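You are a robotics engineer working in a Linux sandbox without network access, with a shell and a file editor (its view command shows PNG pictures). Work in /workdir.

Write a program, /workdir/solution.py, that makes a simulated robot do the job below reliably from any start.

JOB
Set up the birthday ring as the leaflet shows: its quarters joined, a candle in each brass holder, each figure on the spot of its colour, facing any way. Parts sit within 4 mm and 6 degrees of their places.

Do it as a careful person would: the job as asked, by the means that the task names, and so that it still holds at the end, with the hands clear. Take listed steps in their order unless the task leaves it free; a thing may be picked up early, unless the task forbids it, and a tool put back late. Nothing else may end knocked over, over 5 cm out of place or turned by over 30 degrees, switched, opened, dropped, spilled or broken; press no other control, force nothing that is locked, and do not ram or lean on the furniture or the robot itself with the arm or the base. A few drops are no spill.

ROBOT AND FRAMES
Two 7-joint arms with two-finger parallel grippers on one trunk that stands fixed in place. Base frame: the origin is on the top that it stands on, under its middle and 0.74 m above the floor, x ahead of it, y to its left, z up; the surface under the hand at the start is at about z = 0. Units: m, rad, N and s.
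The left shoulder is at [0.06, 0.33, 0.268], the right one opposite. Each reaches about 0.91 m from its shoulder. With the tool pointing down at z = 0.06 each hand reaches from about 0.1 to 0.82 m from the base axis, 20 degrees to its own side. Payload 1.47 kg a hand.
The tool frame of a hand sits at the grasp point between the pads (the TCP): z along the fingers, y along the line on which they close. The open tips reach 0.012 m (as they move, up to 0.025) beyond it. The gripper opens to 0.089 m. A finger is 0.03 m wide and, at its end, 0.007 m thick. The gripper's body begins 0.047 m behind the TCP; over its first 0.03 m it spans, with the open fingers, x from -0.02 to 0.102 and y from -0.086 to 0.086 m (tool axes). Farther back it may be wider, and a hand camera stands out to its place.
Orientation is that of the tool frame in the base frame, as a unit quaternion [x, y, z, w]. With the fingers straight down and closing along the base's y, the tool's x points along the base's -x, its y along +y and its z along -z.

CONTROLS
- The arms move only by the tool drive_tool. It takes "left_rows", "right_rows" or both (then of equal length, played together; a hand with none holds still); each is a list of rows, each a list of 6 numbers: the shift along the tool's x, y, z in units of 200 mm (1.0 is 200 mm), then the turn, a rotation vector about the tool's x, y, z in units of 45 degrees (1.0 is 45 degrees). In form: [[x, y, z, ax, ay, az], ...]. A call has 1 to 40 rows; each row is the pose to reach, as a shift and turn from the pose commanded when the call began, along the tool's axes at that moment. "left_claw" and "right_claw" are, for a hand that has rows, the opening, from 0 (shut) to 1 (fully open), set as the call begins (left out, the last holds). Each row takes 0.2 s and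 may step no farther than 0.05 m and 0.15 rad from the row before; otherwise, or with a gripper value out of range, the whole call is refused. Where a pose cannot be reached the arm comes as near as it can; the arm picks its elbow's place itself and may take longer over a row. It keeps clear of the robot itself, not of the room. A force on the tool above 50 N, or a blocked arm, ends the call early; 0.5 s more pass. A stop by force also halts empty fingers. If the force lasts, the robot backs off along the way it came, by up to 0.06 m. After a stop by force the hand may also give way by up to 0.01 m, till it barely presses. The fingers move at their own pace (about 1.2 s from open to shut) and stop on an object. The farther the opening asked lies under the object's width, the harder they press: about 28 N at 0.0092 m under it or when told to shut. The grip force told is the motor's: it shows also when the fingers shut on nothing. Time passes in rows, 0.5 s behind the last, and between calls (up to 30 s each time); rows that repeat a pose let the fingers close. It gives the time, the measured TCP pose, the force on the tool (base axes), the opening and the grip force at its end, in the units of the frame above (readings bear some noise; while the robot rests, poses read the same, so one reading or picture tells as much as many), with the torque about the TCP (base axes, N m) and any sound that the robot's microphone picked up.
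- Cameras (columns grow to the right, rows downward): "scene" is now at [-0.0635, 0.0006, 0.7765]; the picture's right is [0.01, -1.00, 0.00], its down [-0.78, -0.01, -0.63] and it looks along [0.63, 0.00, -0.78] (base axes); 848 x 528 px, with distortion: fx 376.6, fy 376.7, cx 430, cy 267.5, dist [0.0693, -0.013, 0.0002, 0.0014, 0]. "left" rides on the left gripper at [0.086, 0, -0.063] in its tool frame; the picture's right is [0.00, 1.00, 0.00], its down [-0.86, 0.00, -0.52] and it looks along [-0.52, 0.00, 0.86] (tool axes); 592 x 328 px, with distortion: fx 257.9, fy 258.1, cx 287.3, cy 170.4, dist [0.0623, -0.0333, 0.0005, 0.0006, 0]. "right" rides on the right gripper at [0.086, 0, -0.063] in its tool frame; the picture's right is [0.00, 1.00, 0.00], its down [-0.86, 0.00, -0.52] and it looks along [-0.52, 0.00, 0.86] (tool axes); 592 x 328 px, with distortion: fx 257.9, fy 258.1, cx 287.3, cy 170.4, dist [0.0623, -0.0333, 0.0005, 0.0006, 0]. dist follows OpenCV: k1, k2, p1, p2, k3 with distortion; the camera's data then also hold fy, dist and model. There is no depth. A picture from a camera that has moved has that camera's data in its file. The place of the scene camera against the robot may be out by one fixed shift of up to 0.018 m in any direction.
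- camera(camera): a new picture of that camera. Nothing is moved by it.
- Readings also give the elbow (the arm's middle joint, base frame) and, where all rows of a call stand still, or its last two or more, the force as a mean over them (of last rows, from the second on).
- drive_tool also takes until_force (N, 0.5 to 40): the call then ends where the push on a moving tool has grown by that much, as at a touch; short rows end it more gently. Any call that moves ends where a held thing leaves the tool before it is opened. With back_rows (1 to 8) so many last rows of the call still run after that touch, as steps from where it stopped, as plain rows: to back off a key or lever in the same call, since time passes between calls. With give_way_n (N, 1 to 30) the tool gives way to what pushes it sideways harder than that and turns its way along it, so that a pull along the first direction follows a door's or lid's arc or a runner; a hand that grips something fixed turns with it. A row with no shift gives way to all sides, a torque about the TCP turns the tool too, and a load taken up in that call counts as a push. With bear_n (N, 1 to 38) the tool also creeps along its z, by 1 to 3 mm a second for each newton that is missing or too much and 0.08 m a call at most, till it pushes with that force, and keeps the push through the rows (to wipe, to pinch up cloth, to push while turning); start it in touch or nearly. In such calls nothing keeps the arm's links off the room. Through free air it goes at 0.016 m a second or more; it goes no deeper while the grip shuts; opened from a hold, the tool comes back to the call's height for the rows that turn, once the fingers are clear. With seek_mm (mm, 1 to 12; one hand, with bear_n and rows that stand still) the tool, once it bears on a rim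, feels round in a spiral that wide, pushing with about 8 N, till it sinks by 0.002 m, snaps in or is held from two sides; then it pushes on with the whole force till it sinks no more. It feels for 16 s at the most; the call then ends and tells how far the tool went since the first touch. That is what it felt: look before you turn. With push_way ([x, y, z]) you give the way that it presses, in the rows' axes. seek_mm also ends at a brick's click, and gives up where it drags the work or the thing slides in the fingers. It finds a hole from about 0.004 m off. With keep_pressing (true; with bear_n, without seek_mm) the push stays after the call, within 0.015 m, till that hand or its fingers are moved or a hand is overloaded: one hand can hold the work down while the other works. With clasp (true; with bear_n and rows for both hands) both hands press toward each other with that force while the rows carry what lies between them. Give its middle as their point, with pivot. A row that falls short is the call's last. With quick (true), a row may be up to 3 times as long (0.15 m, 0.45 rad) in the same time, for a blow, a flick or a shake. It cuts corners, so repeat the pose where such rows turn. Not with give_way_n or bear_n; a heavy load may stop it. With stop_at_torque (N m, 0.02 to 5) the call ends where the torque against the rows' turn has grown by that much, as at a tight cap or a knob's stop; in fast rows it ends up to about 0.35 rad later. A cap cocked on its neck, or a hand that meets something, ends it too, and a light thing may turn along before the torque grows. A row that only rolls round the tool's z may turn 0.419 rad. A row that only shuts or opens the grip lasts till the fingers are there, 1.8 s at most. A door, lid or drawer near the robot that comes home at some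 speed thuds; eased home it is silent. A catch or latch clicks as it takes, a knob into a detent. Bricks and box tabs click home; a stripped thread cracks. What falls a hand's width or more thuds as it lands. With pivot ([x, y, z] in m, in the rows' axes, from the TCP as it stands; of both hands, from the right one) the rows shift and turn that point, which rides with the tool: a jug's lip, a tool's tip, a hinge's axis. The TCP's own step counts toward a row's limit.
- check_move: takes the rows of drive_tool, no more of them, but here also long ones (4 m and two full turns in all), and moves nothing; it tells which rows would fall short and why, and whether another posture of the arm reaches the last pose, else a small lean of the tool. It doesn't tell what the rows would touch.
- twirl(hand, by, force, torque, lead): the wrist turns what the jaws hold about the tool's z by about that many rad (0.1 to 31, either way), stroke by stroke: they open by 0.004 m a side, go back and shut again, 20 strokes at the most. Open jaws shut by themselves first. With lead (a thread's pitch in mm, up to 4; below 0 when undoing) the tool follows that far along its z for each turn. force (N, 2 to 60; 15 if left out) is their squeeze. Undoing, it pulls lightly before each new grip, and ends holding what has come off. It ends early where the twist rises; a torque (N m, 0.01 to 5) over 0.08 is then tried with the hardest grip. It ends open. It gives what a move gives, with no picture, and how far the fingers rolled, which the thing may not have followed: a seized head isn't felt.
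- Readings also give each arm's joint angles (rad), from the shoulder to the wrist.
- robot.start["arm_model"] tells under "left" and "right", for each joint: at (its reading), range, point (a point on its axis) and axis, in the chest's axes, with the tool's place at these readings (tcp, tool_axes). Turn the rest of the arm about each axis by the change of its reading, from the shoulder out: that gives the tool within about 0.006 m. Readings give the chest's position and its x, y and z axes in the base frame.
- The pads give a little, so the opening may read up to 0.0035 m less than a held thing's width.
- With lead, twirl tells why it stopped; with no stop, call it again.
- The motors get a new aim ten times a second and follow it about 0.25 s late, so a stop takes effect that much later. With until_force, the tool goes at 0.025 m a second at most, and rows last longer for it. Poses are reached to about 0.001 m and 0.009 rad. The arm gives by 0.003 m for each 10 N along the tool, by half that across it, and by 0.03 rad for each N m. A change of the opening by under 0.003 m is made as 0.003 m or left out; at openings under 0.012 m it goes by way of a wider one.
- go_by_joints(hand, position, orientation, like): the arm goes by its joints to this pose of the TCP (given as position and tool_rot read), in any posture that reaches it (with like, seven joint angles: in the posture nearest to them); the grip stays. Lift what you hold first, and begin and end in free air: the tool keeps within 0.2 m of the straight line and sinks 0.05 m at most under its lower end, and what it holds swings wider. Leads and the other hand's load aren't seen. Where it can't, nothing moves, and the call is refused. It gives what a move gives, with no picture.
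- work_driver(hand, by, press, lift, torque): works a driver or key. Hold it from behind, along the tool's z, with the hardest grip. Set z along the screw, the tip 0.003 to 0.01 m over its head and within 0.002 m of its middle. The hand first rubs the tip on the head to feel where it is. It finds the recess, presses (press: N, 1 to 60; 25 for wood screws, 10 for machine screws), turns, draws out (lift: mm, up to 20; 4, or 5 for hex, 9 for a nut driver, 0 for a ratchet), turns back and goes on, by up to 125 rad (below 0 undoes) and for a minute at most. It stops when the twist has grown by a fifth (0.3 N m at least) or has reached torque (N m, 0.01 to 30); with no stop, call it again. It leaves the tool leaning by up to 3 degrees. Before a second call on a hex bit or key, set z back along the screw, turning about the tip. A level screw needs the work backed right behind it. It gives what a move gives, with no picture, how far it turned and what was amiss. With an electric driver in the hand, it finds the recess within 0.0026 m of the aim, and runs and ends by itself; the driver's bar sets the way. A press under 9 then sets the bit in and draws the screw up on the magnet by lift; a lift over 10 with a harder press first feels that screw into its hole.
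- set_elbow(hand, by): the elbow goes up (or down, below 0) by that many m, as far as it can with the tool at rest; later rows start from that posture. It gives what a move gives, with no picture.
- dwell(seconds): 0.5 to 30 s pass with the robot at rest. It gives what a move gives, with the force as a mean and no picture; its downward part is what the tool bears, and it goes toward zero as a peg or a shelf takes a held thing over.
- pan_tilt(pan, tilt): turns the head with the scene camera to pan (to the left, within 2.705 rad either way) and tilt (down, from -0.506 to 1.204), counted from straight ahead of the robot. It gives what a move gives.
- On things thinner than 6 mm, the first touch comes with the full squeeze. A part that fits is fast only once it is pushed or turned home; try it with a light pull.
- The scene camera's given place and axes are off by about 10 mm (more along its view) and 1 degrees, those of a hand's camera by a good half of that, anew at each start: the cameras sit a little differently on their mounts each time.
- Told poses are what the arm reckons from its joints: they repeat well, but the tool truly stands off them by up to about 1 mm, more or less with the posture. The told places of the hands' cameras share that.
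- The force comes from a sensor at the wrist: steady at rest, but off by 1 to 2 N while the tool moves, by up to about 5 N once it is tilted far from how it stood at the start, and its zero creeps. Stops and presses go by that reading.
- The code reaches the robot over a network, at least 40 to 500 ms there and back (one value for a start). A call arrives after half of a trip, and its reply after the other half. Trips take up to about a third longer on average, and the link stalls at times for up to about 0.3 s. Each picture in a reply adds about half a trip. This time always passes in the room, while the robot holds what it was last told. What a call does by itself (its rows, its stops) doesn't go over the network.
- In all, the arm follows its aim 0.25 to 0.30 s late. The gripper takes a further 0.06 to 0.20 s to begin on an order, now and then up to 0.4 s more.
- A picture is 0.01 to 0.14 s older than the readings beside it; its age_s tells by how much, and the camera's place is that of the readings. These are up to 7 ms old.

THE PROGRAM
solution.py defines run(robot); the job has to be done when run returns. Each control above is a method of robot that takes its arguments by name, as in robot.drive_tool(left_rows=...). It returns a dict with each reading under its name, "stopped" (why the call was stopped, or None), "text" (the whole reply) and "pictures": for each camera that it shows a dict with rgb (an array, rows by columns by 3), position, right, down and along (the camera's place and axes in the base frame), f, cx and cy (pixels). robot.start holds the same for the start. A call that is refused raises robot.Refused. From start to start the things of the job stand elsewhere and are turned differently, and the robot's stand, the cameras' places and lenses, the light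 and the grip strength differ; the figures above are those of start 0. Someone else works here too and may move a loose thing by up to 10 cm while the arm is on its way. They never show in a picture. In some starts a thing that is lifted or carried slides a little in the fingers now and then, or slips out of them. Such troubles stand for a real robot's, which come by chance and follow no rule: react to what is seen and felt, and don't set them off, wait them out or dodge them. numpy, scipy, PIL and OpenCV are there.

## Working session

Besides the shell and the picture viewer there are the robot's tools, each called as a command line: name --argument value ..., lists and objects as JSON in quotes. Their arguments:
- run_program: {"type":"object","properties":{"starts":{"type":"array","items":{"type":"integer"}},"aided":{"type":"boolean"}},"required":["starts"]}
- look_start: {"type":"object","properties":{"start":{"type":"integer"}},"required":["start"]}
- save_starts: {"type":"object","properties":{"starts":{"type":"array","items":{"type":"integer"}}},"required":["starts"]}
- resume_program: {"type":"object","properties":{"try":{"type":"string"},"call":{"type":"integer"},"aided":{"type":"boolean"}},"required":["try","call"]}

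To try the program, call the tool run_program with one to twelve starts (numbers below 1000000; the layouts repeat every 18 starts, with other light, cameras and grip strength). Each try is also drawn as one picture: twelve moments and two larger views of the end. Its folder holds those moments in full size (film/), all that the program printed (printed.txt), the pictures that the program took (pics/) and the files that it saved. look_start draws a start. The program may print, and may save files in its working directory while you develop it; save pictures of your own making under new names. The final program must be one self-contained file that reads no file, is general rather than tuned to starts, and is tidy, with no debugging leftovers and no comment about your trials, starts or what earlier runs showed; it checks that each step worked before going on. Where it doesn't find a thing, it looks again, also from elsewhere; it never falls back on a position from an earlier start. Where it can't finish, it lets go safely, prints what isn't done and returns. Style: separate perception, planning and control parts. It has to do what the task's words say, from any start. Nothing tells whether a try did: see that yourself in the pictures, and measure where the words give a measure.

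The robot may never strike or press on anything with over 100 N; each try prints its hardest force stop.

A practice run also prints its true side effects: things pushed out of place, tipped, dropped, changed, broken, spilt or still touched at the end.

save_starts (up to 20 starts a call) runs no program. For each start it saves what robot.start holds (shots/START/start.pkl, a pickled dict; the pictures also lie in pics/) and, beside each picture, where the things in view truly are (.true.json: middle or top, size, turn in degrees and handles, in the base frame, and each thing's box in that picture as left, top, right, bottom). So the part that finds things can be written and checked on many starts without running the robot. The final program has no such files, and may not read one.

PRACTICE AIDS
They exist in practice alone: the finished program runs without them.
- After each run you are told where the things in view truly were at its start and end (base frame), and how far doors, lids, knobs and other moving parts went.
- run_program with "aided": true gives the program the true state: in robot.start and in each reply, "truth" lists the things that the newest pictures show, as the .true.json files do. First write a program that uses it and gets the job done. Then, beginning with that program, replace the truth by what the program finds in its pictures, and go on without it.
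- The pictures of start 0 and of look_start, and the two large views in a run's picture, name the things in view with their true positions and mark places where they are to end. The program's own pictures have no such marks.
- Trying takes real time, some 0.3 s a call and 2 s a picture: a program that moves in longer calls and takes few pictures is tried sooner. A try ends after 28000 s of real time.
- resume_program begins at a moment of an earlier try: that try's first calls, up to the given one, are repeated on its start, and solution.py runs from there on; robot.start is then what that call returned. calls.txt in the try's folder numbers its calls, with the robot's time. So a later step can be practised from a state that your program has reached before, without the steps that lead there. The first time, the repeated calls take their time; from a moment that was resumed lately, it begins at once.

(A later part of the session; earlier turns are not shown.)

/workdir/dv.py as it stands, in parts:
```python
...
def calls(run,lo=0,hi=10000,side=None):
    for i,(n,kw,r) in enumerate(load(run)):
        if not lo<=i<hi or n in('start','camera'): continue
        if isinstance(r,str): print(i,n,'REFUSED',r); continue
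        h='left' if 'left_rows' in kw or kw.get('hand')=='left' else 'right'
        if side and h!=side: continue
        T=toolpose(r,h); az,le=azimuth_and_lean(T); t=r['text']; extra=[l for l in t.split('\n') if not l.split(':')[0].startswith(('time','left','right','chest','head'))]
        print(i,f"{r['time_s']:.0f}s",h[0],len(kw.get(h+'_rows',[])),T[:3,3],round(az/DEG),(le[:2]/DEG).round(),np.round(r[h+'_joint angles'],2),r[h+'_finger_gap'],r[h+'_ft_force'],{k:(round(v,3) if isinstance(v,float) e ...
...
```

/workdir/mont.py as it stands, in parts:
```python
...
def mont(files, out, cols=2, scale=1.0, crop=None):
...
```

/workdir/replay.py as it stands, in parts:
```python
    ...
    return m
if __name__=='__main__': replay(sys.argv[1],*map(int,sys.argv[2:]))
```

```bash
cd /workdir && ls runs/009_start3 && wc runs/009_start3/printed.txt && head -150 runs/009_start3/printed.txt | cut -c1-200
```

```text
calls.txt
film
film.png
pics
printed.txt
solution.py
  632  6656 39853 runs/009_start3/printed.txt
[56] FIND 17 views 27s lighthouse:0.70
[56] MOVE blue l c0.1 (g0.0 p0.0 r0.0) w50 [0.495 0.013 0.027] az-38 lean0 -> [0.553 0.085 0.027] az-30 lean0 FINAL elbow 9 t=102
[59]     refit blue (0.2 -0.1 0.3)(-0.3 0.1 -0.1) 0.96
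[66]     held (-0.4 0.2 0.2)(-0.1 -0.3 -0.2) 0.93
[68]     lower -0.1 of 0  F [0.2 0.5 0.1] gap 0.0512 off (-0.7 -0.8)
[71]     refit blue (0.1 -0.5 0.4)(-0.0 -0.2 0.1) 0.98
[71]     misfit (0.7 0.3 0.2)
[71] MOVE red r c1.4 (g0.0 p0.3 r0.0) w50 [ 0.549 -0.277  0.035] az89 lean1 -> [0.404 0.044 0.027] az60 lean0 FINAL elbow -19 t=52
[74]     refit red (-0.0 0.2 1.2)(0.1 0.5 -0.0) 0.96
[81]     held (0.0 0.8 1.0)(-0.6 -0.4 -0.4) 0.94
[81]     refit blue unseen
[83]     lower -0.6 of 20  F [-0.7 -0.9  0.8] gap 0.0512 off (1.5 0.2)
[86]     refit blue (0.5 0.2 -1.0)(0.1 0.3 -0.1) 0.91
[86]     refit red (0.9 1.1 0.6)(0.4 -0.2 -0.1) 0.96
[86]     misfit (0.8 1.9 0.5)
[86] MOVE green r c2.0 (g0.0 p0.3 r0.1) w50 [ 0.73  -0.174  0.032] az71 lean14 -> [ 0.592 -0.067  0.026] az60 lean10 FINAL elbow 9 t=205
[88]     refit green (0.3 -0.2 0.3)(0.0 -0.9 -0.1) 0.96
[95]     held (-0.3 1.1 0.1)(-0.6 0.1 0.1) 0.90
[95]     refit blue unseen
[97]     lower 0.5 of 20  F [-0.8 -0.6  1.4] gap 0.0515 off (0.0 0.3)
[100]     refit blue (-0.0 0.1 0.8)(-0.1 -0.3 0.5) 0.93
[100]     refit green (0.4 0.6 1.0)(0.1 -0.2 0.2) 0.95
[100]     misfit (0.4 0.2 0.3)
[100] MOVE yellow r c0.8 (g0.0 p0.3 r0.1) w50 [ 0.443 -0.204  0.035] az89 lean1 -> [ 0.445 -0.104  0.027] az150 lean0 FINAL elbow 17 t=239
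[102]     refit yellow (-0.1 0.3 0.6)(0.3 0.9 -0.1) 0.89
[109]     held (-0.2 1.0 0.1)(-0.9 -0.5 -0.4) 0.74
[109]     refit red unseen
[109]     refit green (0.7 1.0 -0.8)(-0.2 0.3 0.2) 0.73
[111]     lower 20.9 of 20  F [-0.7 -0.4  0.6] gap 0.0512 off (0.0 0.8)
[113]     held (-0.0 0.0 -0.1)(-0.3 -0.3 -0.0) 0.75
[113]     refit red unseen
[113]     refit green (-0.0 0.1 -0.0)(0.0 -0.0 0.2) 0.74
[115]     lower 1.0 of 20  F [-0.3  0.  -0.3] gap 0.0512 off (-0.3 0.7)
[118]     refit red unseen
[118]     refit green (-0.3 -0.2 0.5)(-0.0 0.0 0.1) 0.82
[118]     refit yellow (-0.1 -1.1 0.3)(0.1 0.2 0.2) 0.78
[118]     misfit (1.4 0.4 0.3)
[118] MOVE holder l c1.1 (g0.0 p0.0 r0.3) w21 [0.713 0.353 0.042] az-1 lean1 -> [0.404 0.045 0.048] az-45 lean0 FINAL elbow 64 t=171
[122]     refit holder (-0.3 0.1 -0.2)(0.6 0.6 1.1) 0.90
Trouble: the fingers did not close on the holder as they should.
[135]     gone [('holder', array([0.713, 0.353, 0.015]))]
[135] FIND 4 views 1s holder:0.83@[0.713 0.3   0.01 ]/78
[135]     refit holder (-0.1 -0.0 -0.1)(-0.0 -6.8 -1.3) 0.83
[135]     refit holder (-0.6 0.2 -0.0)(0.7 1.8 3.9) 0.86
[135] MOVE holder l c1.5 (g0.0 p1.2 r0.3) w21 [0.657 0.231 0.046] az-13 lean0 -> [0.404 0.045 0.048] az-45 lean0 FINAL elbow -85 t=321
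[138]     refit holder (-0.5 0.4 -0.0)(0.6 0.5 1.0) 0.87
[145]     held (-20.5 0.8 15.2)(0.3 18.7 -0.7) 0.63
[145]     refit red (-0.4 -0.6 -0.9)(-0.4 0.1 0.2) 0.96
[147]     held (-4.1 -0.2 5.8)(1.2 -3.5 -0.2) 0.70
[147]     refit red (0.2 -0.1 -0.2)(-0.0 -0.2 -0.2) 0.94
[149]     lower 1.4 of 14  F [0.  0.3 0.6] gap 0.0195 off (1.5 1.0)
[152]     gone [('holder', array([0.404, 0.044, 0.02 ]))]
[152]     refit red (-0.0 -0.3 0.5)(0.0 0.2 0.1) 0.96
Trouble: the holder is not where it was.
[160] FIND 4 views 1s holder:0.81@[0.447 0.015 0.01 ]/80
[160] MOVE holder l c1.4 (g0.0 p1.1 r0.3) w21 [0.658 0.169 0.047] az-17 lean1 -> [0.404 0.044 0.048] az-45 lean0 FINAL elbow -1 t=385
[162]     refit holder (-0.1 0.1 -0.1)(-0.5 0.6 -1.1) 0.85
[169]     held (5.1 0.3 -3.0)(0.5 -25.0 0.4) 0.62
[169]     refit red (-0.0 0.1 0.1)(-0.0 -0.0 0.1) 0.96
Trouble: the holder has shifted too far in the fingers.
[173]     held (-2.6 0.1 4.5)(-0.1 20.8 0.3) 0.76
[175]     held (-1.4 0.0 1.2)(0.1 1.8 0.3) 0.78
[177]     lower -0.4 of 0  F [0.  0.5 1.2] gap 0.0195 off (1.2 -0.6)
[180]     refit holder (1.5 -1.8 -0.1)(0.9 0.4 -1.5) 0.80
[188]     refit red (-0.0 0.0 -0.1)(-0.3 -0.8 -0.1) 0.95
[188]     refit holder (0.0 0.1 0.2)(-2.9 -0.4 -0.8) 0.81
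[188] MOVE holder l c0.4 (g0.0 p0.0 r0.1) w21 [ 0.479 -0.22   0.05 ] az-47 lean9 -> [ 0.592 -0.062  0.047] az-29 lean10 FINAL elbow 2 t=454
[191]     refit holder (-0.0 -0.3 -0.1)(-0.1 -0.2 -3.2) 0.82
[198]     held (3.6 0.4 -2.5)(-0.6 -13.4 -0.5) 0.77
[198]     refit green (0.6 -1.0 0.4)(0.1 -0.1 -0.5) 0.94
[200]     held (1.4 -0.1 -1.4)(0.3 -0.8 0.4) 0.83
[200]     refit green (-0.1 0.3 0.0)(-0.1 -0.1 -0.0) 0.93
[202]     lower 14.7 of 14  F [-0.1  0.   0.4] gap 0.0195 off (-0.7 0.4)
[204]     held (-0.6 -0.0 -0.4)(0.4 0.1 0.2) 0.80
[204]     refit green (0.9 -0.9 -0.3)(0.1 -0.1 0.1) 0.93
[206]     lower 17.1 of 14  F [-0.3  0.3  0.7] gap 0.0195 off (0.2 0.1)
[208]     held (-1.0 0.0 -0.8)(0.3 2.9 0.0) 0.80
[208]     refit green (-0.0 -0.1 -0.0)(0.0 0.0 -0.1) 0.94
[211]     !! the left tool went since the first touch: [-0.0007, 0.0013, -0.0065] | stopped in row 2 (left hand): it sank and bears again, or is held from two sides; the commanded pose is now the meas
[211]     lower 7.4 of 14 seek F [ 0.1 -0.1  1.5] gap 0.0195 off (-0.4 0.7)
[213]     held (2.4 -0.1 0.2)(-0.1 -9.2 -0.2) 0.72
[213]     refit green (1.8 -1.4 -0.0)(0.0 0.0 -0.3) 0.93
[215]     held (2.5 -0.1 0.4)(0.3 9.6 0.1) 0.70
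[215]     refit green (1.2 0.0 -0.1)(-0.0 0.1 0.1) 0.94
[217]     held (-6.5 0.1 7.2)(-0.2 7.3 -0.1) 0.73
[217]     refit green (-0.0 0.1 0.8)(0.0 -0.1 -0.1) 0.93
[219]     held (-0.2 -0.1 0.3)(0.8 -0.8 0.4) 0.71
[219]     refit green (-0.7 0.3 -0.5)(-0.1 0.2 -0.1) 0.94
[221]     lower 3.3 of 14 seek F [-0.9  0.6  3.2] gap 0.0195 off (0.6 -0.0)
[224]     refit green (0.7 -0.6 0.2)(-0.1 0.0 -0.0) 0.94
[224]     refit holder (-1.2 1.1 -0.2)(1.7 1.4 -5.7) 0.88
[224]     misfit (2.2 -0.2 2.2)
[224] MOVE holder l c0.6 (g0.0 p0.1 r0.0) w21 [ 0.596 -0.065  0.048] az-35 lean8 -> [ 0.478 -0.217  0.05 ] az-60 lean10 tilt0 elbow 55 t=521
[226]     refit holder (-0.5 0.5 -0.1)(0.3 1.2 -5.5) 0.87
[233]     held (0.4 0.4 -0.3)(0.1 0.8 0.1) 0.75
[235]     lower -1.4 of 0  F [-0.3  0.1  1.2] gap 0.0195 off (-0.3 0.0)
[238]     refit holder (0.5 -0.4 -0.2)(0.4 0.3 -2.5) 0.82
[238] MOVE green l c0.7 (g0.0 p0.0 r0.1) w50 [ 0.598 -0.067  0.027] az-120 lean0 -> [ 0.594 -0.064  0.027] az-120 lean0 FINAL elbow 65 t=553
[240]     refit green (-0.7 0.4 -0.3)(0.0 0.1 -0.1) 0.93
[241]     !! the left upper arm leant on something, up to 13 N
[242]     !! the left upper arm leant on something, up to 15 N
[243]     !! the left upper arm leant on something, up to 16 N
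[244]     !! the left upper arm leant on something, up to 15 N
[247]     held (0.0 0.3 -0.3)(-0.1 0.5 0.0) 0.89
[247]     refit blue (3.4 -1.0 -0.1)(-0.0 0.1 0.3) 0.93
[247]     refit yellow unseen
[249]     lower 20.6 of 20  F [ 0.2 -0.1 -0.3] gap 0.0512 off (0.8 -0.9)
[251]     held (0.1 0.0 -0.2)(-0.3 1.6 -0.1) 0.90
[251]     refit blue (-0.9 1.2 0.0)(-0.0 -0.0 0.2) 0.91
[251]     refit yellow unseen
[253]     lower 18.2 of 20  F [-0.1  0.4 -0.3] gap 0.0512 off (-0.1 0.2)
[255]     held (0.1 -0.0 -0.1)(-0.0 0.7 0.0) 0.90
[255]     refit blue (-0.5 -0.4 0.1)(0.0 -0.1 -0.5) 0.91
[255]     refit yellow unseen
[258]     !! the left tool went since the first touch: [0.0008, 0.0007, -0.007] | the left upper arm leant on something, up to 15 N | stopped in row 2 (left hand): it sank and bears again, or is held 
[258]     lower 13.0 of 20 seek F [-0.3 -0.2  0.2] gap 0.0512 off (0.9 0.8)
[259]     !! the left upper arm leant on something, up to 11 N
[260]     held (-0.1 -0.0 -0.3)(-0.3 2.5 0.0) 0.91
[260]     refit blue (-0.5 -1.0 0.1)(0.1 0.2 -0.9) 0.89
[260]     refit yellow unseen
[263]     !! the left tool went since the first touch: [-0.0002, -0.0012, -0.0194] | the left upper arm leant on something, up to 10 N | stopped in row 2 (left hand): it sank and bears again, or is he
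[263]     lower 0.0 of 20 seek F [-0.1 -0.1 -0.2] gap 0.0512 off (0.0 -1.4)
[264]     !! the left upper arm leant on something, up to 9 N
[265]     !! the left upper arm leant on something, up to 10 N
[266]     refit blue (0.4 0.6 0.0)(-0.0 -0.0 0.5) 0.93
[266]     refit yellow unseen
[266]     refit green (1.5 -0.4 0.2)(-0.1 0.1 0.2) 0.94
[266]     misfit (1.9 0.6 0.3)
[266] MOVE holder l c0.4 (g0.0 p0.0 r0.1) w21 [ 0.478 -0.218  0.05 ] az-47 lean9 -> [ 0.594 -0.065  0.048] az-30 lean10 FINAL elbow 57 t=608
[268]     refit holder (-0.1 0.1 -0.1)(0.1 0.5 2.5) 0.81
[275]     held (4.5 0.4 -4.4)(-0.4 -14.7 -0.0) 0.75
[275]     refit green (0.2 -0.8 0.2)(0.0 -0.1 -0.1) 0.93
[277]     held (-1.8 -0.0 2.8)(0.5 11.8 0.0) 0.84
[277]     refit green (-0.1 0.3 -0.3)(0.1 -0.2 0.0) 0.94
[279]     held (2.1 0.0 -2.2)(-0.5 -11.7 -0.3) 0.78
[279]     refit green (0.1 -0.2 0.4)(-0.1 0.2 -0.1) 0.93
[281]     held (0.2 0.0 -0.3)(0.5 0.4 1.0) 0.80
[281]     refit green (-0.2 0.1 -0.4)(0.1 -0.1 0.1) 0.93
[283]     lower 16.6 of 14  F [-0.5  0.3  1. ] gap 0.0208 off (0.5 -0.3)
[285]     held (-0.9 -0.0 -0.5)(0.2 2.5 0.2) 0.77
[285]     refit green (0.5 -0.1 -0.1)(0.0 -0.1 0.1) 0.94
[287]     lower 15.0 of 14  F [-0.3  0.5  0.9] gap 0.0208 off (0.1 0.2)
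[289]     held (-0.6 -0.1 0.2)(0.3 9.3 -0.2) 0.81
[289]     refit green (0.3 -0.3 0.2)(-0.0 0.0 -0.1) 0.94
[291]     held (-0.2 -0.1 0.3)(0.4 -0.3 -0.0) 0.74
[291]     refit green (0.2 0.1 -0.0)(0.0 0.1 -0.1) 0.94
[294]     !! the left tool went since the first touch: [-0.0006, 0.0008, -0.0083] | stopped in row 2 (left hand): it sank and bears again, or is held from two sides; the commanded pose is now the meas
[294]     lower 2.9 of 14 seek F [-0.2 -0.1  0.9] gap 0.0208 off (-0.2 0.6)
[297]     refit green (-0.5 -0.2 1.0)(-0.1 0.1 -0.2) 0.93
[297]     refit holder (-1.0 1.1 -0.2)(1.5 2.2 -4.2) 0.87
```

View /workdir/runs/009_start3/film.png

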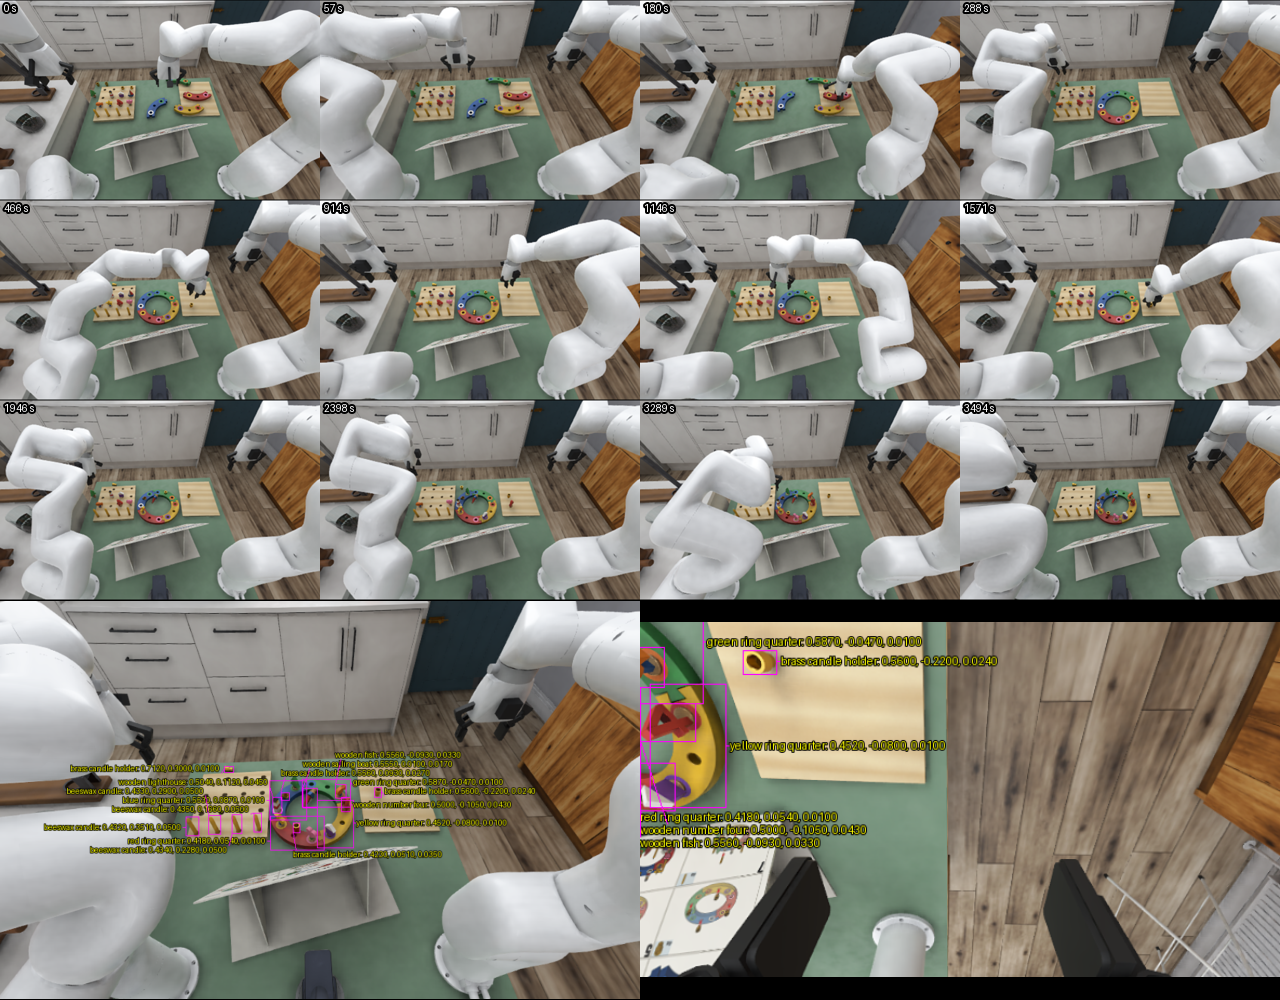

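```bash
cd /workdir && sed -n 150,590p runs/009_start3/printed.txt | grep -v "refit \(red\|green\|blue\|yellow\)" | grep -v "^\[[0-9]*\]     refit holder (" | cut -c1-150 | sed 's/  */ /g; s/ F \[[^]]*\]//' | head -260; ls runs/009_start3/pics | head -5; ls runs/009_start3/pics | wc -l; head -c 1500 runs/009_start3/calls.txt
```

```text
[297] misfit (2.2 -0.1 2.7)
[297] MOVE holder l c0.2 (g0.0 p0.0 r0.2) w21 [0.713 0.414 0.042] az1 lean1 -> [0.404 0.044 0.048] az-45 lean0 FINAL elbow 50 t=665
[306] held (2.2 0.3 -0.4)(0.6 -22.4 -0.0) 0.53
[308] held (0.2 -0.1 -0.0)(1.7 7.2 1.2) 0.60
[310] held (-15.8 0.6 13.1)(0.1 26.1 0.2) 0.59
[312] held (-10.9 -0.1 8.2)(0.6 1.7 0.0) 0.65
[314] held (1.5 -0.1 -0.6)(-0.0 -0.6 0.2) 0.65
[316] lower 0.3 of 14 gap 0.0195 off (0.3 -0.9)
[319] gone [('holder', array([0.406, 0.044, 0.021]))]
Trouble: the holder is not where it was.
[327] gone [('holder', array([ 0.596, -0.066, 0.022]))]
[327] FIND 4 views 3s holder:0.66@[0.422 0.027 0.035]/1 holder:0.52
[357] FIND 14 views 2s holder:0.76@[ 0.596 -0.067 0.022]/1
[357] MOVE holder r c0.3 (g0.0 p0.0 r0.3) w21 [0.422 0.028 0.062] az44 lean1 -> [0.555 0.084 0.048] az45 lean0 FINAL elbow -16 t=798
[366] held (2.2 0.7 -0.8)(0.5 -23.1 1.4) 0.60
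[368] held (-3.1 0.3 2.8)(1.0 20.3 0.5) 0.71
[370] held (0.2 0.1 1.3)(1.1 -15.8 0.7) 0.60
[372] held (-1.6 0.0 -0.4)(0.0 17.0 0.3) 0.73
[374] held (2.8 0.1 -0.2)(0.7 -18.3 0.3) 0.64
[376] held (-2.6 -0.0 1.0)(-0.6 18.6 0.3) 0.71
[378] held (3.2 0.2 -0.3)(0.7 -19.5 0.0) 0.63
[380] held (-2.7 -0.1 1.3)(-0.8 19.2 0.4) 0.72
[382] held (-1.0 -0.2 0.7)(-0.4 2.5 -0.0) 0.60
[384] lower 9.5 of 14 gap 0.0195 off (1.5 -1.8)
Trouble: the holder could not be brought over its place.
[389] held (2.1 -0.1 3.2)(-0.7 -3.8 -0.5) 0.80
[391] lower 0.3 of 0 gap 0.0195 off (-0.4 0.6)
[402] refit boat (-0.1 0.0 -0.1)(-0.0 -0.2 -0.3) 0.76
[402] refit heart (-0.3 0.1 -0.2)(0.1 0.4 -0.7) 0.86
[402] MOVE holder r c0.4 (g0.0 p0.0 r0.3) w21 [ 0.562 -0.219 0.05 ] az14 lean1 -> [0.557 0.084 0.048] az45 lean0 FINAL elbow -43 t=896
[412] held (5.9 1.0 -3.5)(0.4 -23.7 0.8) 0.65
[414] held (-3.0 0.0 4.9)(0.5 20.9 -0.4) 0.71
[416] held (4.3 -0.1 -3.4)(0.6 -20.0 0.5) 0.63
[418] held (-1.9 0.1 3.7)(0.3 18.5 0.1) 0.69
[420] held (2.6 -0.0 -2.5)(0.3 -18.2 0.2) 0.65
[422] held (-1.1 0.2 2.7)(-0.4 17.5 0.5) 0.69
[424] held (1.3 -0.2 -1.7)(0.2 -16.9 0.2) 0.65
[426] held (-2.0 -0.0 3.2)(-0.3 18.7 0.0) 0.70
[428] held (2.4 -0.1 -1.9)(0.4 -18.1 0.2) 0.63
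Trouble: the holder could not be brought over its place.
[433] held (-1.3 0.2 2.3)(-1.2 18.2 0.1) 0.74
[435] held (-0.9 -0.2 0.8)(-0.3 0.9 -0.3) 0.79
[437] lower -0.8 of 0 gap 0.0192 off (-0.6 -0.1)
[448] refit boat (-0.3 0.0 -0.3)(0.6 -0.5 2.0) 0.77
[448] refit heart (-0.1 -0.1 0.1)(-0.3 0.1 -0.0) 0.87
[448] MOVE holder r c0.3 (g0.0 p0.0 r0.3) w21 [ 0.563 -0.218 0.05 ] az19 lean2 -> [0.557 0.084 0.047] az45 lean0 FINAL elbow -63 t=994
[458] held (-22.6 -0.3 14.4)(1.2 23.8 -0.3) 0.65
Trouble: the holder has shifted too far in the fingers.
[462] held (23.7 0.3 -3.3)(-1.0 -23.4 -1.2) 0.81
[464] held (1.4 0.1 -0.8)(-0.1 -2.1 -0.2) 0.78
[466] lower -0.8 of 0 gap 0.0195 off (0.1 -0.3)
[477] refit boat (-0.0 -0.3 0.3)(-0.8 0.3 -0.3) 0.78
[477] refit heart (0.2 -0.0 0.1)(0.2 -0.0 -0.1) 0.86
[477] MOVE holder r c0.3 (g0.0 p0.0 r0.3) w21 [ 0.542 -0.22 0.05 ] az11 lean1 -> [0.557 0.084 0.047] az45 lean0 FINAL elbow -79 t=1069
[487] held (-15.9 -0.0 12.7)(0.6 12.5 -0.2) 0.67
Trouble: the holder has shifted too far in the fingers.
[491] held (16.3 0.2 -6.7)(-0.9 -12.5 -0.7) 0.82
[493] held (1.9 0.2 -1.3)(0.1 -2.2 -0.1) 0.77
[495] lower -0.8 of 0 gap 0.0205 off (0.7 0.4)
[506] refit boat (-0.0 -0.1 0.1)(0.1 0.2 0.2) 0.76
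[506] refit heart (0.0 -0.1 0.2)(0.0 -0.2 0.3) 0.87
[506] MOVE holder r c0.4 (g0.0 p0.0 r0.3) w21 [ 0.541 -0.219 0.05 ] az11 lean1 -> [0.557 0.084 0.048] az45 lean0 FINAL elbow -101 t=1146
[516] held (-13.7 0.1 11.9)(1.2 7.5 -0.7) 0.65
[518] held (6.4 0.1 -6.2)(-1.0 1.3 0.2) 0.70
[520] held (2.4 0.1 3.4)(1.9 -19.5 0.9) 0.66
[522] held (3.2 0.4 -4.9)(-1.0 10.0 -0.3) 0.73
[522] gone [('holder', array([ 0.596, -0.067, 0.022]))]
[524] held (4.8 0.5 -2.0)(1.2 -18.9 0.7) 0.66
[526] held (-2.3 -0.1 2.1)(-0.5 16.2 -0.3) 0.73
[528] held (1.2 -0.0 -0.0)(0.3 -15.3 0.4) 0.64
[530] held (-1.0 0.1 0.3)(-0.3 15.4 -0.2) 0.70
[532] held (0.9 -0.3 0.1)(0.5 -13.3 0.3) 0.66
Trouble: the holder could not be brought over its place.
[537] held (-0.5 0.2 -0.1)(-1.5 13.4 -0.1) 0.76
[539] held (-0.5 0.0 0.3)(0.0 0.8 0.3) 0.81
[541] lower -0.5 of 0 gap 0.0192 off (-0.5 -0.7)
[552] FIND 4 views 1s holder:0.78@[ 0.597 -0.067 0.022]/2
[552] MOVE holder r c3.5 (g0.0 p0.2 r0.4) w21 [0.461 0.012 0.03 ] az-12 lean19 -> [0.549 0.07 0.038] az60 lean60 FINAL elbow -133 t=1244
[563] held (-0.3 0.4 1.9)(0.9 12.1 1.2) 0.87
Trouble: the holder has shifted too far in the fingers.
[567] held (-0.0 0.1 -0.5)(0.0 -2.1 0.2) 0.81
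[569] lower -1.3 of 0 gap 0.0205 off (-0.0 0.7)
[581] refit boat (-0.2 0.2 -0.1)(0.6 -0.4 0.2) 0.76
[581] refit heart (0.1 0.1 0.1)(-0.1 -0.3 0.1) 0.86
[581] MOVE holder r c0.3 (g0.0 p0.0 r0.3) w21 [ 0.635 -0.222 0.051] az14 lean1 -> [0.557 0.084 0.048] az45 lean0 FINAL elbow 10 t=1324
[591] held (-14.6 0.0 11.3)(1.1 10.5 -0.7) 0.64
[593] held (-0.4 0.3 -0.7)(0.3 1.9 -0.5) 0.66
[595] lower 8.0 of 14 gap 0.0195 off (-0.0 -1.5)
[597] held (-4.8 -0.6 12.1)(0.5 -2.8 0.3) 0.68
[599] held (13.0 0.4 -11.3)(-0.9 0.8 -1.0) 0.71
[601] held (-15.0 -0.8 12.1)(2.0 0.7 -0.1) 0.67
Trouble: the holder has shifted too far in the fingers.
[605] held (23.3 0.2 -10.8)(-2.1 -11.5 -0.9) 0.80
[607] held (1.6 -0.1 -1.1)(-0.9 -1.9 0.1) 0.79
[609] lower -0.4 of 0 gap 0.0195 off (-0.8 1.2)
[620] refit boat (0.4 -0.0 -0.5)(-0.8 0.9 -1.3) 0.79
[620] refit heart (-0.1 0.1 -0.4)(0.6 0.3 -0.3) 0.88
[620] MOVE holder r c0.4 (g0.0 p0.0 r0.4) w21 [ 0.482 -0.22 0.05 ] az10 lean0 -> [0.557 0.084 0.048] az45 lean0 FINAL elbow -30 t=1417
[630] held (4.3 0.8 -2.0)(0.8 -22.5 1.1) 0.66
[632] held (-2.8 0.0 3.6)(-0.2 18.2 0.2) 0.69
[634] held (4.9 0.2 -3.6)(0.7 -18.8 0.6) 0.68
[636] held (-1.8 0.1 3.4)(-0.1 17.2 -0.1) 0.64
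[638] held (2.8 0.1 -2.7)(-0.5 -17.7 0.3) 0.70
[640] held (-3.9 -0.2 5.5)(-0.2 20.8 0.1) 0.68
[642] held (5.4 0.2 -3.6)(0.8 -19.9 0.5) 0.68
[644] held (-4.0 -0.0 5.4)(-0.9 20.2 -0.3) 0.68
[646] held (5.5 0.1 -3.5)(0.6 -19.8 0.8) 0.69
Trouble: the holder could not be brought over its place.
[651] held (-2.0 0.0 3.5)(-0.7 17.8 0.1) 0.75
[653] held (-0.8 -0.1 0.7)(-0.5 0.4 -0.0) 0.76
[655] lower 0.1 of 0 gap 0.0192 off (-0.3 -0.3)
[666] refit boat (-0.3 -0.0 0.5)(1.0 -0.8 1.2) 0.77
[666] refit heart (0.1 -0.1 0.4)(-0.8 -0.1 0.4) 0.87
[666] MOVE holder r c0.3 (g0.0 p0.0 r0.3) w21 [ 0.482 -0.219 0.05 ] az16 lean1 -> [0.557 0.084 0.048] az45 lean0 FINAL elbow -69 t=1514
[676] held (-25.0 -0.6 14.6)(-0.3 38.0 -0.3) 0.70
Trouble: the holder has shifted too far in the fingers.
[680] held (16.2 0.6 -0.0)(0.2 -16.2 -2.3) 0.74
[680] gone [('yellow', array([ 0.451, -0.095, 0.01 ]))]
[682] held (12.6 -0.1 -1.1)(-0.8 -23.3 0.2) 0.81
[684] held (0.7 0.0 -0.3)(-0.3 -1.8 0.0) 0.79
[686] lower 0.2 of 0 gap 0.0195 off (-0.2 0.3)
[697] FIND 4 views 1s yellow:0.83@[ 0.452 -0.096 0.01 ]/0
[697] MOVE holder r c0.3 (g0.0 p0.0 r0.3) w21 [ 0.482 -0.219 0.05 ] az15 lean0 -> [0.557 0.084 0.048] az45 lean0 FINAL elbow -9 t=1593
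[707] held (2.6 0.7 -0.5)(0.6 -21.7 1.0) 0.65
[709] held (-2.1 0.2 2.2)(-0.2 17.4 0.2) 0.69
[711] held (4.9 0.1 -3.3)(0.3 -19.3 0.3) 0.68
[713] held (1.3 -0.0 -4.8)(-0.4 -38.1 1.5) 0.70
Trouble: the holder has shifted too far in the fingers.
[726] FIND 4 views 2s holder:0.45
[755] FIND 14 views 6s holder:0.51
[763] FIND 4 views 2s holder:0.46
[794] FIND 14 views 6s holder:0.53
[794] MOVE star l c1.0 (g0.0 p0.0 r0.0) w12 [0.509 0.291 0.062] az-90 lean0 -> [0.446 0.084 0.062] az-30 lean0 FINAL elbow 61 t=1784
[797] refit star (-0.5 0.4 -0.4)(-3.4 0.3 0.5) 0.76
[804] held (0.8 0.2 -0.2)(-0.1 -3.6 0.4) 0.73
[806] lower 2.1 of 14 gap 0.0121 off (-0.7 -0.5)
[809] refit star (-0.6 0.2 -0.1)(-1.7 -2.5 0.2) 0.73
[809] misfit (1.1 -0.0 3.0)
[809] MOVE boat l c0.2 (g0.0 p0.0 r0.0) w12 [0.584 0.168 0.063] az-88 lean2 -> [ 0.612 -0.013 0.063] az-30 lean0 FINAL elbow -5 t=1860
[811] refit boat (0.4 0.4 -0.4)(0.8 0.6 -0.9) 0.79
[818] held (-5.8 0.1 7.7)(0.0 4.5 1.1) 0.71
[820] held (-0.2 0.0 0.1)(-0.1 0.2 -0.1) 0.69
[822] lower 5.6 of 14 gap 0.0115 off (0.2 -0.5)
[825] gone [('boat', array([ 0.612, -0.012, 0.042]))]
Trouble: the boat is not where it was.
[833] FIND 4 views 5s boat:0.56@[0.557 0.01 0.017]/115 holder:0.48
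[833] MOVE tree l c1.8 (g0.6 p0.0 r0.0) w12 [0.618 0.409 0.052] az-35 lean20 -> [0.607 0.053 0.058] az45 lean20 FINAL elbow -9 t=1921
[836] refit tree (-0.6 0.1 -0.1)(-0.3 -0.7 -1.5) 0.82
[843] held (0.4 0.3 -0.7)(-0.3 -2.5 -0.0) 0.54
[845] lower 2.1 of 14 gap 0.0115 off (-0.2 0.3)
[848] refit tree (-0.8 -1.3 0.1)(0.5 -0.8 -0.2) 0.80
[848] misfit (1.0 0.1 0.9)
[848] MOVE lighthouse l c0.2 (g0.0 p0.0 r0.0) w12 [0.583 0.292 0.063] az-89 lean0 -> [0.502 0.1 0.062] az-30 lean0 FINAL elbow -33 t=1978
[851] refit lighthouse (-0.5 0.1 -0.3)(0.9 0.4 0.0) 0.74
[858] held (0.2 0.1 0.7)(-0.2 0.1 0.3) 0.75
[860] lower 10.5 of 14 gap 0.0115 off (-1.1 -0.4)
[862] held (2.1 -0.0 0.9)(-0.1 -1.7 -0.5) 0.73
[864] lower 12.9 of 14 gap 0.0115 off (0.5 0.1)
[866] held (0.1 -0.1 1.0)(-0.0 -0.1 0.1) 0.71
[868] lower 3.4 of 14 seek gap 0.0115 off (-0.3 -0.1)
[871] refit lighthouse (-1.0 0.0 -0.2)(0.9 1.4 -0.5) 0.69
[871] misfit (2.0 -0.2 1.7)
[871] MOVE house l c0.2 (g0.0 p0.0 r0.0) w12 [0.584 0.23 0.062] az-89 lean0 -> [ 0.406 -0.067 0.062] az-45 lean0 FINAL elbow -20 t=2038
[873] refit house (-0.5 -0.1 -0.2)(1.2 0.2 -0.1) 0.78
[880] held (-0.7 0.3 1.4)(0.1 0.6 0.3) 0.69
[882] lower 11.2 of 14 gap 0.0115 off (0.2 0.3)
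[884] held (0.4 -0.1 2.1)(0.4 -0.0 0.2) 0.71
[886] lower 9.3 of 14 gap 0.0115 off (-0.4 0.6)
[888] held (0.1 -0.1 4.8)(0.2 0.2 0.2) 0.73
[891] !! the left tool went since the first touch: [-0.0012, 0.0006, -0.0109] | stopped in row 2 (left hand): it sank and bears again, or is held 
[891] lower -0.4 of 14 seek gap 0.0115 off (-0.6 -0.2)
[894] refit house (-0.1 0.3 0.0)(0.8 0.7 -0.2) 0.77
[894] misfit (0.9 0.0 1.2)
[894] MOVE four l c0.2 (g0.0 p0.0 r0.0) w12 [0.51 0.23 0.061] az-89 lean0 -> [ 0.502 -0.122 0.064] az-45 lean0 FINAL elbow -15 t=2097
[896] refit four (-0.7 -0.2 -0.4)(-1.7 0.8 0.8) 0.85
[903] held (0.3 0.5 -1.7)(0.7 -2.0 -0.6) 0.82
[905] lower 10.9 of 14 gap 0.0115 off (0.2 -0.3)
[907] held (1.6 0.0 0.7)(0.1 -0.5 -0.1) 0.77
[907] gone [('holder', array([ 0.597, -0.067, 0.022]))]
[909] lower 4.1 of 14 gap 0.0115 off (0.2 -0.6)
[912] refit four (0.2 -1.0 -0.1)(-3.1 -2.9 -0.4) 0.70
[912] misfit (3.6 0.0 4.3)
[920] FIND 4 views 3s holder:0.76@[ 0.596 -0.066 0.023]/7 holder:0.58@[0.549 0.078 0.032]/123
[920] MOVE four l c0.1 (g0.0 p0.0 r0.0) w12 [ 0.5 -0.122 0.061] az-45 lean4 -> [ 0.501 -0.122 0.061] az-45 lean0 FINAL elbow -68 t=2171
[922] refit four (2.0 -1.6 0.1)(-3.0 -4.5 -1.1) 0.71
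[929] held (-3.5 0.3 -0.8)(0.2 -2.5 -0.4) 0.55
[931] lower 11.1 of 14 gap 0.0115 off (0.3 0.9)
[933] held (0.9 0.1 0.5)(0.3 -7.2 0.2) 0.80
[935] held (-0.4 0.0 0.6)(-0.1 -0.0 -0.1) 0.84
[937] held (-0.1 0.0 0.1)(0.0 -0.0 -0.2) 0.79
[939] held (0.1 0.0 -0.1)(-0.0 -0.1 -0.1) 0.81
[941] lower 23.0 of 14 gap 0.0115 off (0.6 -1.2)
[943] held (-0.0 0.0 -0.0)(-0.0 0.1 -0.0) 0.79
[945] held (-0.0 -0.1 -0.0)(0.1 -0.2 0.1) 0.84
[948] !! the left tool went since the first touch: [-0.001, -0.0009, -0.0116] | stopped in row 2 (left hand): it sank and bears again, or is held 
[948] lower 12.3 of 14 seek gap 0.0115 off (-0.3 -2.0)
[950] held (0.4 0.1 0.2)(0.2 -3.7 0.1) 0.82
[950] gone [('holder', array([ 0.596, -0.066, 0.023]))]
[952] held (0.0 0.0 0.1)(-0.0 0.3 -0.0) 0.88
[955] !! the left tool went since the first touch: [0.0005, 0.0023, -0.0011]
[955] lower 12.4 of 14 seek gap 0.0115 off (1.3 1.6)
Trouble: the four does not go in.
[960] held (-0.9 -0.0 2.2)(-0.1 0.6 0.4) 0.83
[962] held (-0.3 -0.1 0.5)(-0.0 1.3 -0.3) 0.78
[962] gone [('green', array([ 0.587, -0.061, 0.011])), ('yellow', array([ 0.446, -0.088, -0.001]))]
[964] lower -4.7 of 0 gap 0.0115 off (5.3 2.6)
[967] refit four (-0.8 0.6 -0.4)(-0.9 -0.3 0.3) 0.81
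[975] gone [('star', array([0.446, 0.084, 0.04 ])), ('lighthouse', array([0.502, 0.099, 0.044])), ('holder', array([0.549, 0.078, 0.032]))]
[975] FIND 4 views 7s green:0.93@[ 0.587 -0.046 0.011]/1 yellow:0.83@[ 0.451 -0.079 0.01 ]/1 star:0.59@[0.45 0.098 0.041]/1 lighthouse:0.58@[0.505 
[975] MOVE holder l c0.6 (g0.0 p0.1 r0.0) w21 [ 0.597 -0.053 0.049] az-35 lean1 -> [0.66 0.1 0.041] az-15 lean0 tilt0 elbow -65 t=2310
[984] held (0.7 0.5 1.0)(0.1 -0.7 -0.1) 0.81
[984] gone [('tree', array([0.597, 0.042, 0.042]))]
[986] lower 0.3 of 0 gap 0.0195 off (-0.7 0.3)
[997] FIND 4 views 3s tree:0.33
[1029] gone [('house', array([ 0.397, -0.063, 0.026]))]
[1029] FIND 13 views 5s tree:0.30 house:0.79@[ 0.405 -0.049 0.037]/0
[1037] FIND 4 views 2s tree:0.62@[0.599 0.057 0.043]/1
[1037] MOVE house r c0.5 (g0.0 p0.0 r0.0) w12 [ 0.405 -0.049 0.063] az-46 lean0 -> [ 0.48 -0.3 0.065] az0 lean0 tilt0 elbow -49 t=2461
[1040] refit house (-0.3 -0.3 0.1)(0.5 0.3 -0.4) 0.72
[1047] held (-0.3 1.1 0.2)(0.9 -0.4 -0.4) 0.87
[1049] lower 0.2 of 0 gap 0.0115 off (-0.3 1.1)
[1052] refit house (1.5 0.7 -0.3)(0.2 1.2 -0.8) 0.77
[1052] MOVE yellow r c0.8 (g0.0 p0.2 r0.2) w50 [ 0.445 -0.089 0.027] az-30 lean1 -> [ 0.606 -0.33 0.036] az30 lean0 tilt0 elbow -3 t=2502
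[1061] held (-0.1 0.7 0.9)(-0.1 -0.1 0.1) 0.82
[1063] lower -0.7 of 0 gap 0.0512 off (-0.4 -1.0)
[1066] MOVE green r c1.5 (g0.0 p0.5 r0.9) w50 [ 0.596 -0.052 0.027] az58 lean1 -> [ 0.596 -0.066 0.027] az59 lean0 FINAL elbow 2 t=2536
[1068] gone [('blue', array([0.551, 0.073, 0.011]))]
Trouble: the blue is not where it was.
[1076] FIND 4 views 1s blue:0.94@[0.554 0.087 0.01 ]/0
[1076] MOVE star r c0.7 (g0.0 p0.0 r0.0) w12 [0.45 0.098 0.064] az-34 lean1 -> [ 0.66 -0.1 0.056] az15 lean0 tilt0 elbow 23 t=2555
[1078] refit star (-0.9 0.2 -0.1)(-0.1 -0.6 0.8) 0.73
[1085] held (0.1 0.8 0.3)(0.8 -1.9 -0.6) 0.66
[1087] lower 0.1 of 0 gap 0.0121 off (1.5 0.9)
[1090] refit star (-0.3 0.6 -0.2)(0.3 -1.6 -0.6) 0.73
[1090] MOVE red r c0.1 (g0.0 p0.0 r0.0) w50 [0.407 0.043 0.027] az60 lean0 -> [0.41 0.058 0.027] az60 lean0 FINAL elbow 3 t=2592
[1092] MOVE red r c0.1 (g0.0 p0.0 r0.0) w50 [0.404 0.053 0.028] az62 lean0 -> [0.41 0.058 0.027] az60 lean0 FINAL elbow -15 t=2596
[1094] MOVE yellow r c0.5 (g0.0 p0.2 r0.1) w50 [ 0.606 -0.331 0.035] az30 lean0 -> [ 0.445 -0.09 0.027] az-31 lean0 FINAL elbow -16 t=2598
[1103] held (-0.8 0.7 0.1)(1.1 -1.1 0.1) 0.75
[1105] lower -0.8 of 20 gap 0.0512 off (0.2 -0.8)
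[1108] misfit (0.9 0.1 0.3)
[1108] MOVE holder l c0.9 (g0.0 p0.0 r0.1) w21 [0.662 0.099 0.041] az-18 lean1 -> [0.409 0.06 0.048] az-31 lean0 FINAL elbow 102 t=2420
[1118] held (-16.7 0.3 13.5)(-0.2 10.8 0.4) 0.56
[1120] held (-2.3 0.0 1.4)(-0.4 0.9 0.1) 0.67
[1122] lower 3.5 of 14 gap 0.0195 off (-2.7 -0.6)
[1125] gone [('holder', array([0.408, 0.06 , 0.02 ]))]
Trouble: the holder is not where it was.
[1133] FIND 4 views 1s holder:0.67@[0.423 0.052 0.035]/3
[1133] MOVE holder l c0.1 (g0.0 p0.0 r0.1) w21 [0.422 0.051 0.062] az-33 lean3 -> [0.408 0.06 0.048] az-32 lean0 FINAL elbow -0 t=2705
[1142] held (0.3 0.2 0.7)(-0.3 -21.5 -0.0) 0.59
[1144] held (-0.6 0.2 -0.1)(1.0 17.6 -0.0) 0.67
[1146] held (4.8 -0.1 -3.2)(-0.6 -21.0 -0.3) 0.67
[1148] held (-3.6 0.0 5.0)(0.1 21.9 0.4) 0.65
[1150] held (-17.3 -0.2 12.8)(-0.5 15.9 0.6) 0.68
[1152] held (-4.8 0.3 2.9)(-0.6 1.6 -0.5) 0.65
[1154] held (1.4 0.0 0.3)(0.2 -2.1 -0.0) 0.67
[1156] lower 3.8 of 14 gap 0.0192 off (-0.3 -0.8)
[1159] misfit (7.1 0.0 0.9)
solution.py:1567: RuntimeWarning: invalid value encountered in scalar subtract
 left = (best[2] - 0.3 if best else budget) - costs[index]
[1159] MOVE star r c0.8 (g0.0 p0.0 r0.0) w12 [ 0.659 -0.099 0.056] az15 lean2 -> [0.449 0.099 0.062] az44 lean0 FINAL elbow -14 t=2649
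000_left.json
000_left.png
000_right.json
000_right.png
000_scene.json
968
1 4.7 s drive_tool
2 6.8 s drive_tool
3 7.1 s camera
4 12.2 s drive_tool
5 14.0 s drive_tool
6 14.3 s camera
7 16.8 s drive_tool
8 17.1 s camera
9 20.3 s drive_tool
10 20.6 s camera
11 23.4 s drive_tool
12 23.8 s camera
13 28.7 s drive_tool
14 29.1 s camera
15 32.7 s drive_tool
16 33.0 s camera
17 35.7 s drive_tool
18 36.0 s camera
19 38.3 s drive_tool
20 38.6 s camera
21 42.2 s drive_tool
22 42.5 s camera
23 44.6 s drive_tool
24 45.0 s camera
25 48.5 s drive_tool
26 48.8 s camera
27 52.4 s drive_tool
28 52.7 s camera
29 56.9 s drive_tool
30 57.2 s camera
31 59.9 s drive_tool
32 60.2 s camera
33 63.3 s drive_tool
34 63.7 s camera
35 66.6 s drive_tool
36 66.9 s camera
37 71.9 s drive_tool
38 72.3 s camera
39 75.8 s drive_tool
40 76.1 s camera
41 79.6 s drive_tool
42 79.9 s camera
43 82.3 s drive_tool
44 82.6 s camera
45 84.5 s drive_tool
46 84.9 s camera
47 88.4 s drive_tool
48 88.8 s camera
49 91.5 s drive_tool
50 91.8 s camera
51 96.2 s drive_tool
52 96.5 s camera
53 98.4 s drive_tool
54 98.7 s camera
55 101.5 s drive_tool
56 101.8 s camera
57 135.9 s drive_tool
58 138.3 s drive_tool
59 138.7 s camera
60 143.4 s drive_tool
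61 144.6 s drive_tool
62 146.5 s drive_tool
63 151.1 s drive_tool
64 153.1 s drive_tool
65 157.2 s drive_tool
66 157.5 s camera
67 158.8 s drive_tool
68 160.6 s drive_tool
69 162.0 s drive_tool
70 166.6 s drive_tool
71 167.0 s camera
72 170.6 s drive_tool
73 174.9 s drive_tool
74 175.2 s camera
75 179.8 s drive_tool
76 181.1 s drive_tool
77 183.2 s drive_t
```

```bash
cd /workdir && ls runs/009_start3/pics | grep png | sed -n 1,50p | tr '\n' ' '; cat runs/009_start3/pics/030_*.json; cat mont.py; grep camera runs/009_start3/calls.txt | awk '{print NR": "$1}' | sed -n 25,75p | tr '\n' ' '
```

```text
000_left.png 000_right.png 000_scene.png 004_left.png 008_right.png 010_right.png 013_right.png 015_right.png 018_right.png 020_right.png 023_right.png 025_right.png 028_right.png 030_right.png 033_right.png 035_right.png 038_left.png 040_left.png 043_left.png 045_left.png 048_left.png 050_left.png 053_left.png 055_left.png 057_left.png 060_left.png 063_left.png 065_left.png 068_left.png 070_left.png 074_left.png 083_left.png 089_left.png 093_right.png 1001_left.png 1003_left.png 1007_left.png 1009_left.png 1014_left.png 1016_left.png 1025_left.png 1027_left.png 102_right.png 1032_left.png 1034_left.png 1036_left.png 1038_left.png 1040_left.png 1042_left.png 1049_left.png {"position": [0.7666, -0.2707, 0.2519], "right": [0.001, -1.0, 0.0032], "down": [-0.8546, 0.0008, 0.5193], "along": [-0.5193, -0.0032, -0.8546], "f": 257.9, "cx": 287.3, "cy": 170.4, "fy": 258.1, "dist": [0.0623, -0.0333, 0.0005, 0.0006, 0], "model": "radial", "age_s": 0.107}import sys, cv2, numpy as np
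def mont(files, out, cols=2, scale=1.0, crop=None):
    ims=[]
    for f in files:
        im=cv2.imread(f) if isinstance(f,str) else f
        if crop: im=im[crop[1]:crop[3],crop[0]:crop[2]]
        im=cv2.resize(im,None,fx=scale,fy=scale,interpolation=cv2.INTER_CUBIC)
        ims.append(im)
    h=max(i.shape[0] for i in ims); w=max(i.shape[1] for i in ims)
    rows=(len(ims)+cols-1)//cols
    M=np.zeros((rows*h,cols*w,3),np.uint8)
    for k,i in enumerate(ims):
        M[(k//cols)*h:(k//cols)*h+i.shape[0],(k%cols)*w:(k%cols)*w+i.shape[1]]=i
    cv2.imwrite(out,M)
25: 52 26: 54 27: 56 28: 59 29: 66 30: 71 31: 74 32: 81 33: 86 34: 88 35: 95 36: 100 37: 102 38: 109 39: 113 40: 118 41: 122 42: 129 43: 131 44: 133 45: 135 46: 138 47: 145 48: 147 49: 152 50: 154 51: 156 52: 158 53: 160 54: 162 55: 169 56: 173 57: 175 58: 180 59: 182 60: 184 61: 186 62: 188 63: 191 64: 198 65: 200 66: 204 67: 208 68: 213 69: 215 70: 217 71: 219 72: 224 73: 226 74: 233 75: 238 
```

```bash
cd /workdir && cat > pv.py <<'E'
"""python pv.py RUN out cols scale x0,y0,x1,y1 call call ... : montage of the pictures of these calls"""
import sys,glob,os,cv2
from mont import mont
def picmap(run):
    fs=sorted([f for f in glob.glob(f'/workdir/runs/{run}/pics/*.png') if not os.path.basename(f).startswith('000_')],key=lambda f:int(os.path.basename(f).split('_')[0]))
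    cs=[int(l.split()[0]) for l in open(f'/workdir/runs/{run}/calls.txt') if l.strip().endswith('camera')]
    return dict(zip(cs[len(cs)-len(fs):],fs))
if __name__=='__main__':
    run,out,cols,scale,crop=sys.argv[1:6]; M=picmap(run); ims=[]
    for c in sys.argv[6:]:
        im=cv2.imread(M[int(c)])
        if crop!='-': x0,y0,x1,y1=map(int,crop.split(',')); im=im[y0:y1,x0:x1]
        im=cv2.resize(im,None,fx=float(scale),fy=float(scale),interpolation=cv2.INTER_CUBIC); cv2.putText(im,c,(4,18),0,0.6,(255,255,0),2); ims.append(im)
    mont(ims,out,int(cols))
E
python pv.py 009_start3 v/a.png 4 1.5 190,140,400,328 122 129 145 147 152 169 173 175 198 200 204 208 366 368 370 458
```

```text
(no output)
```

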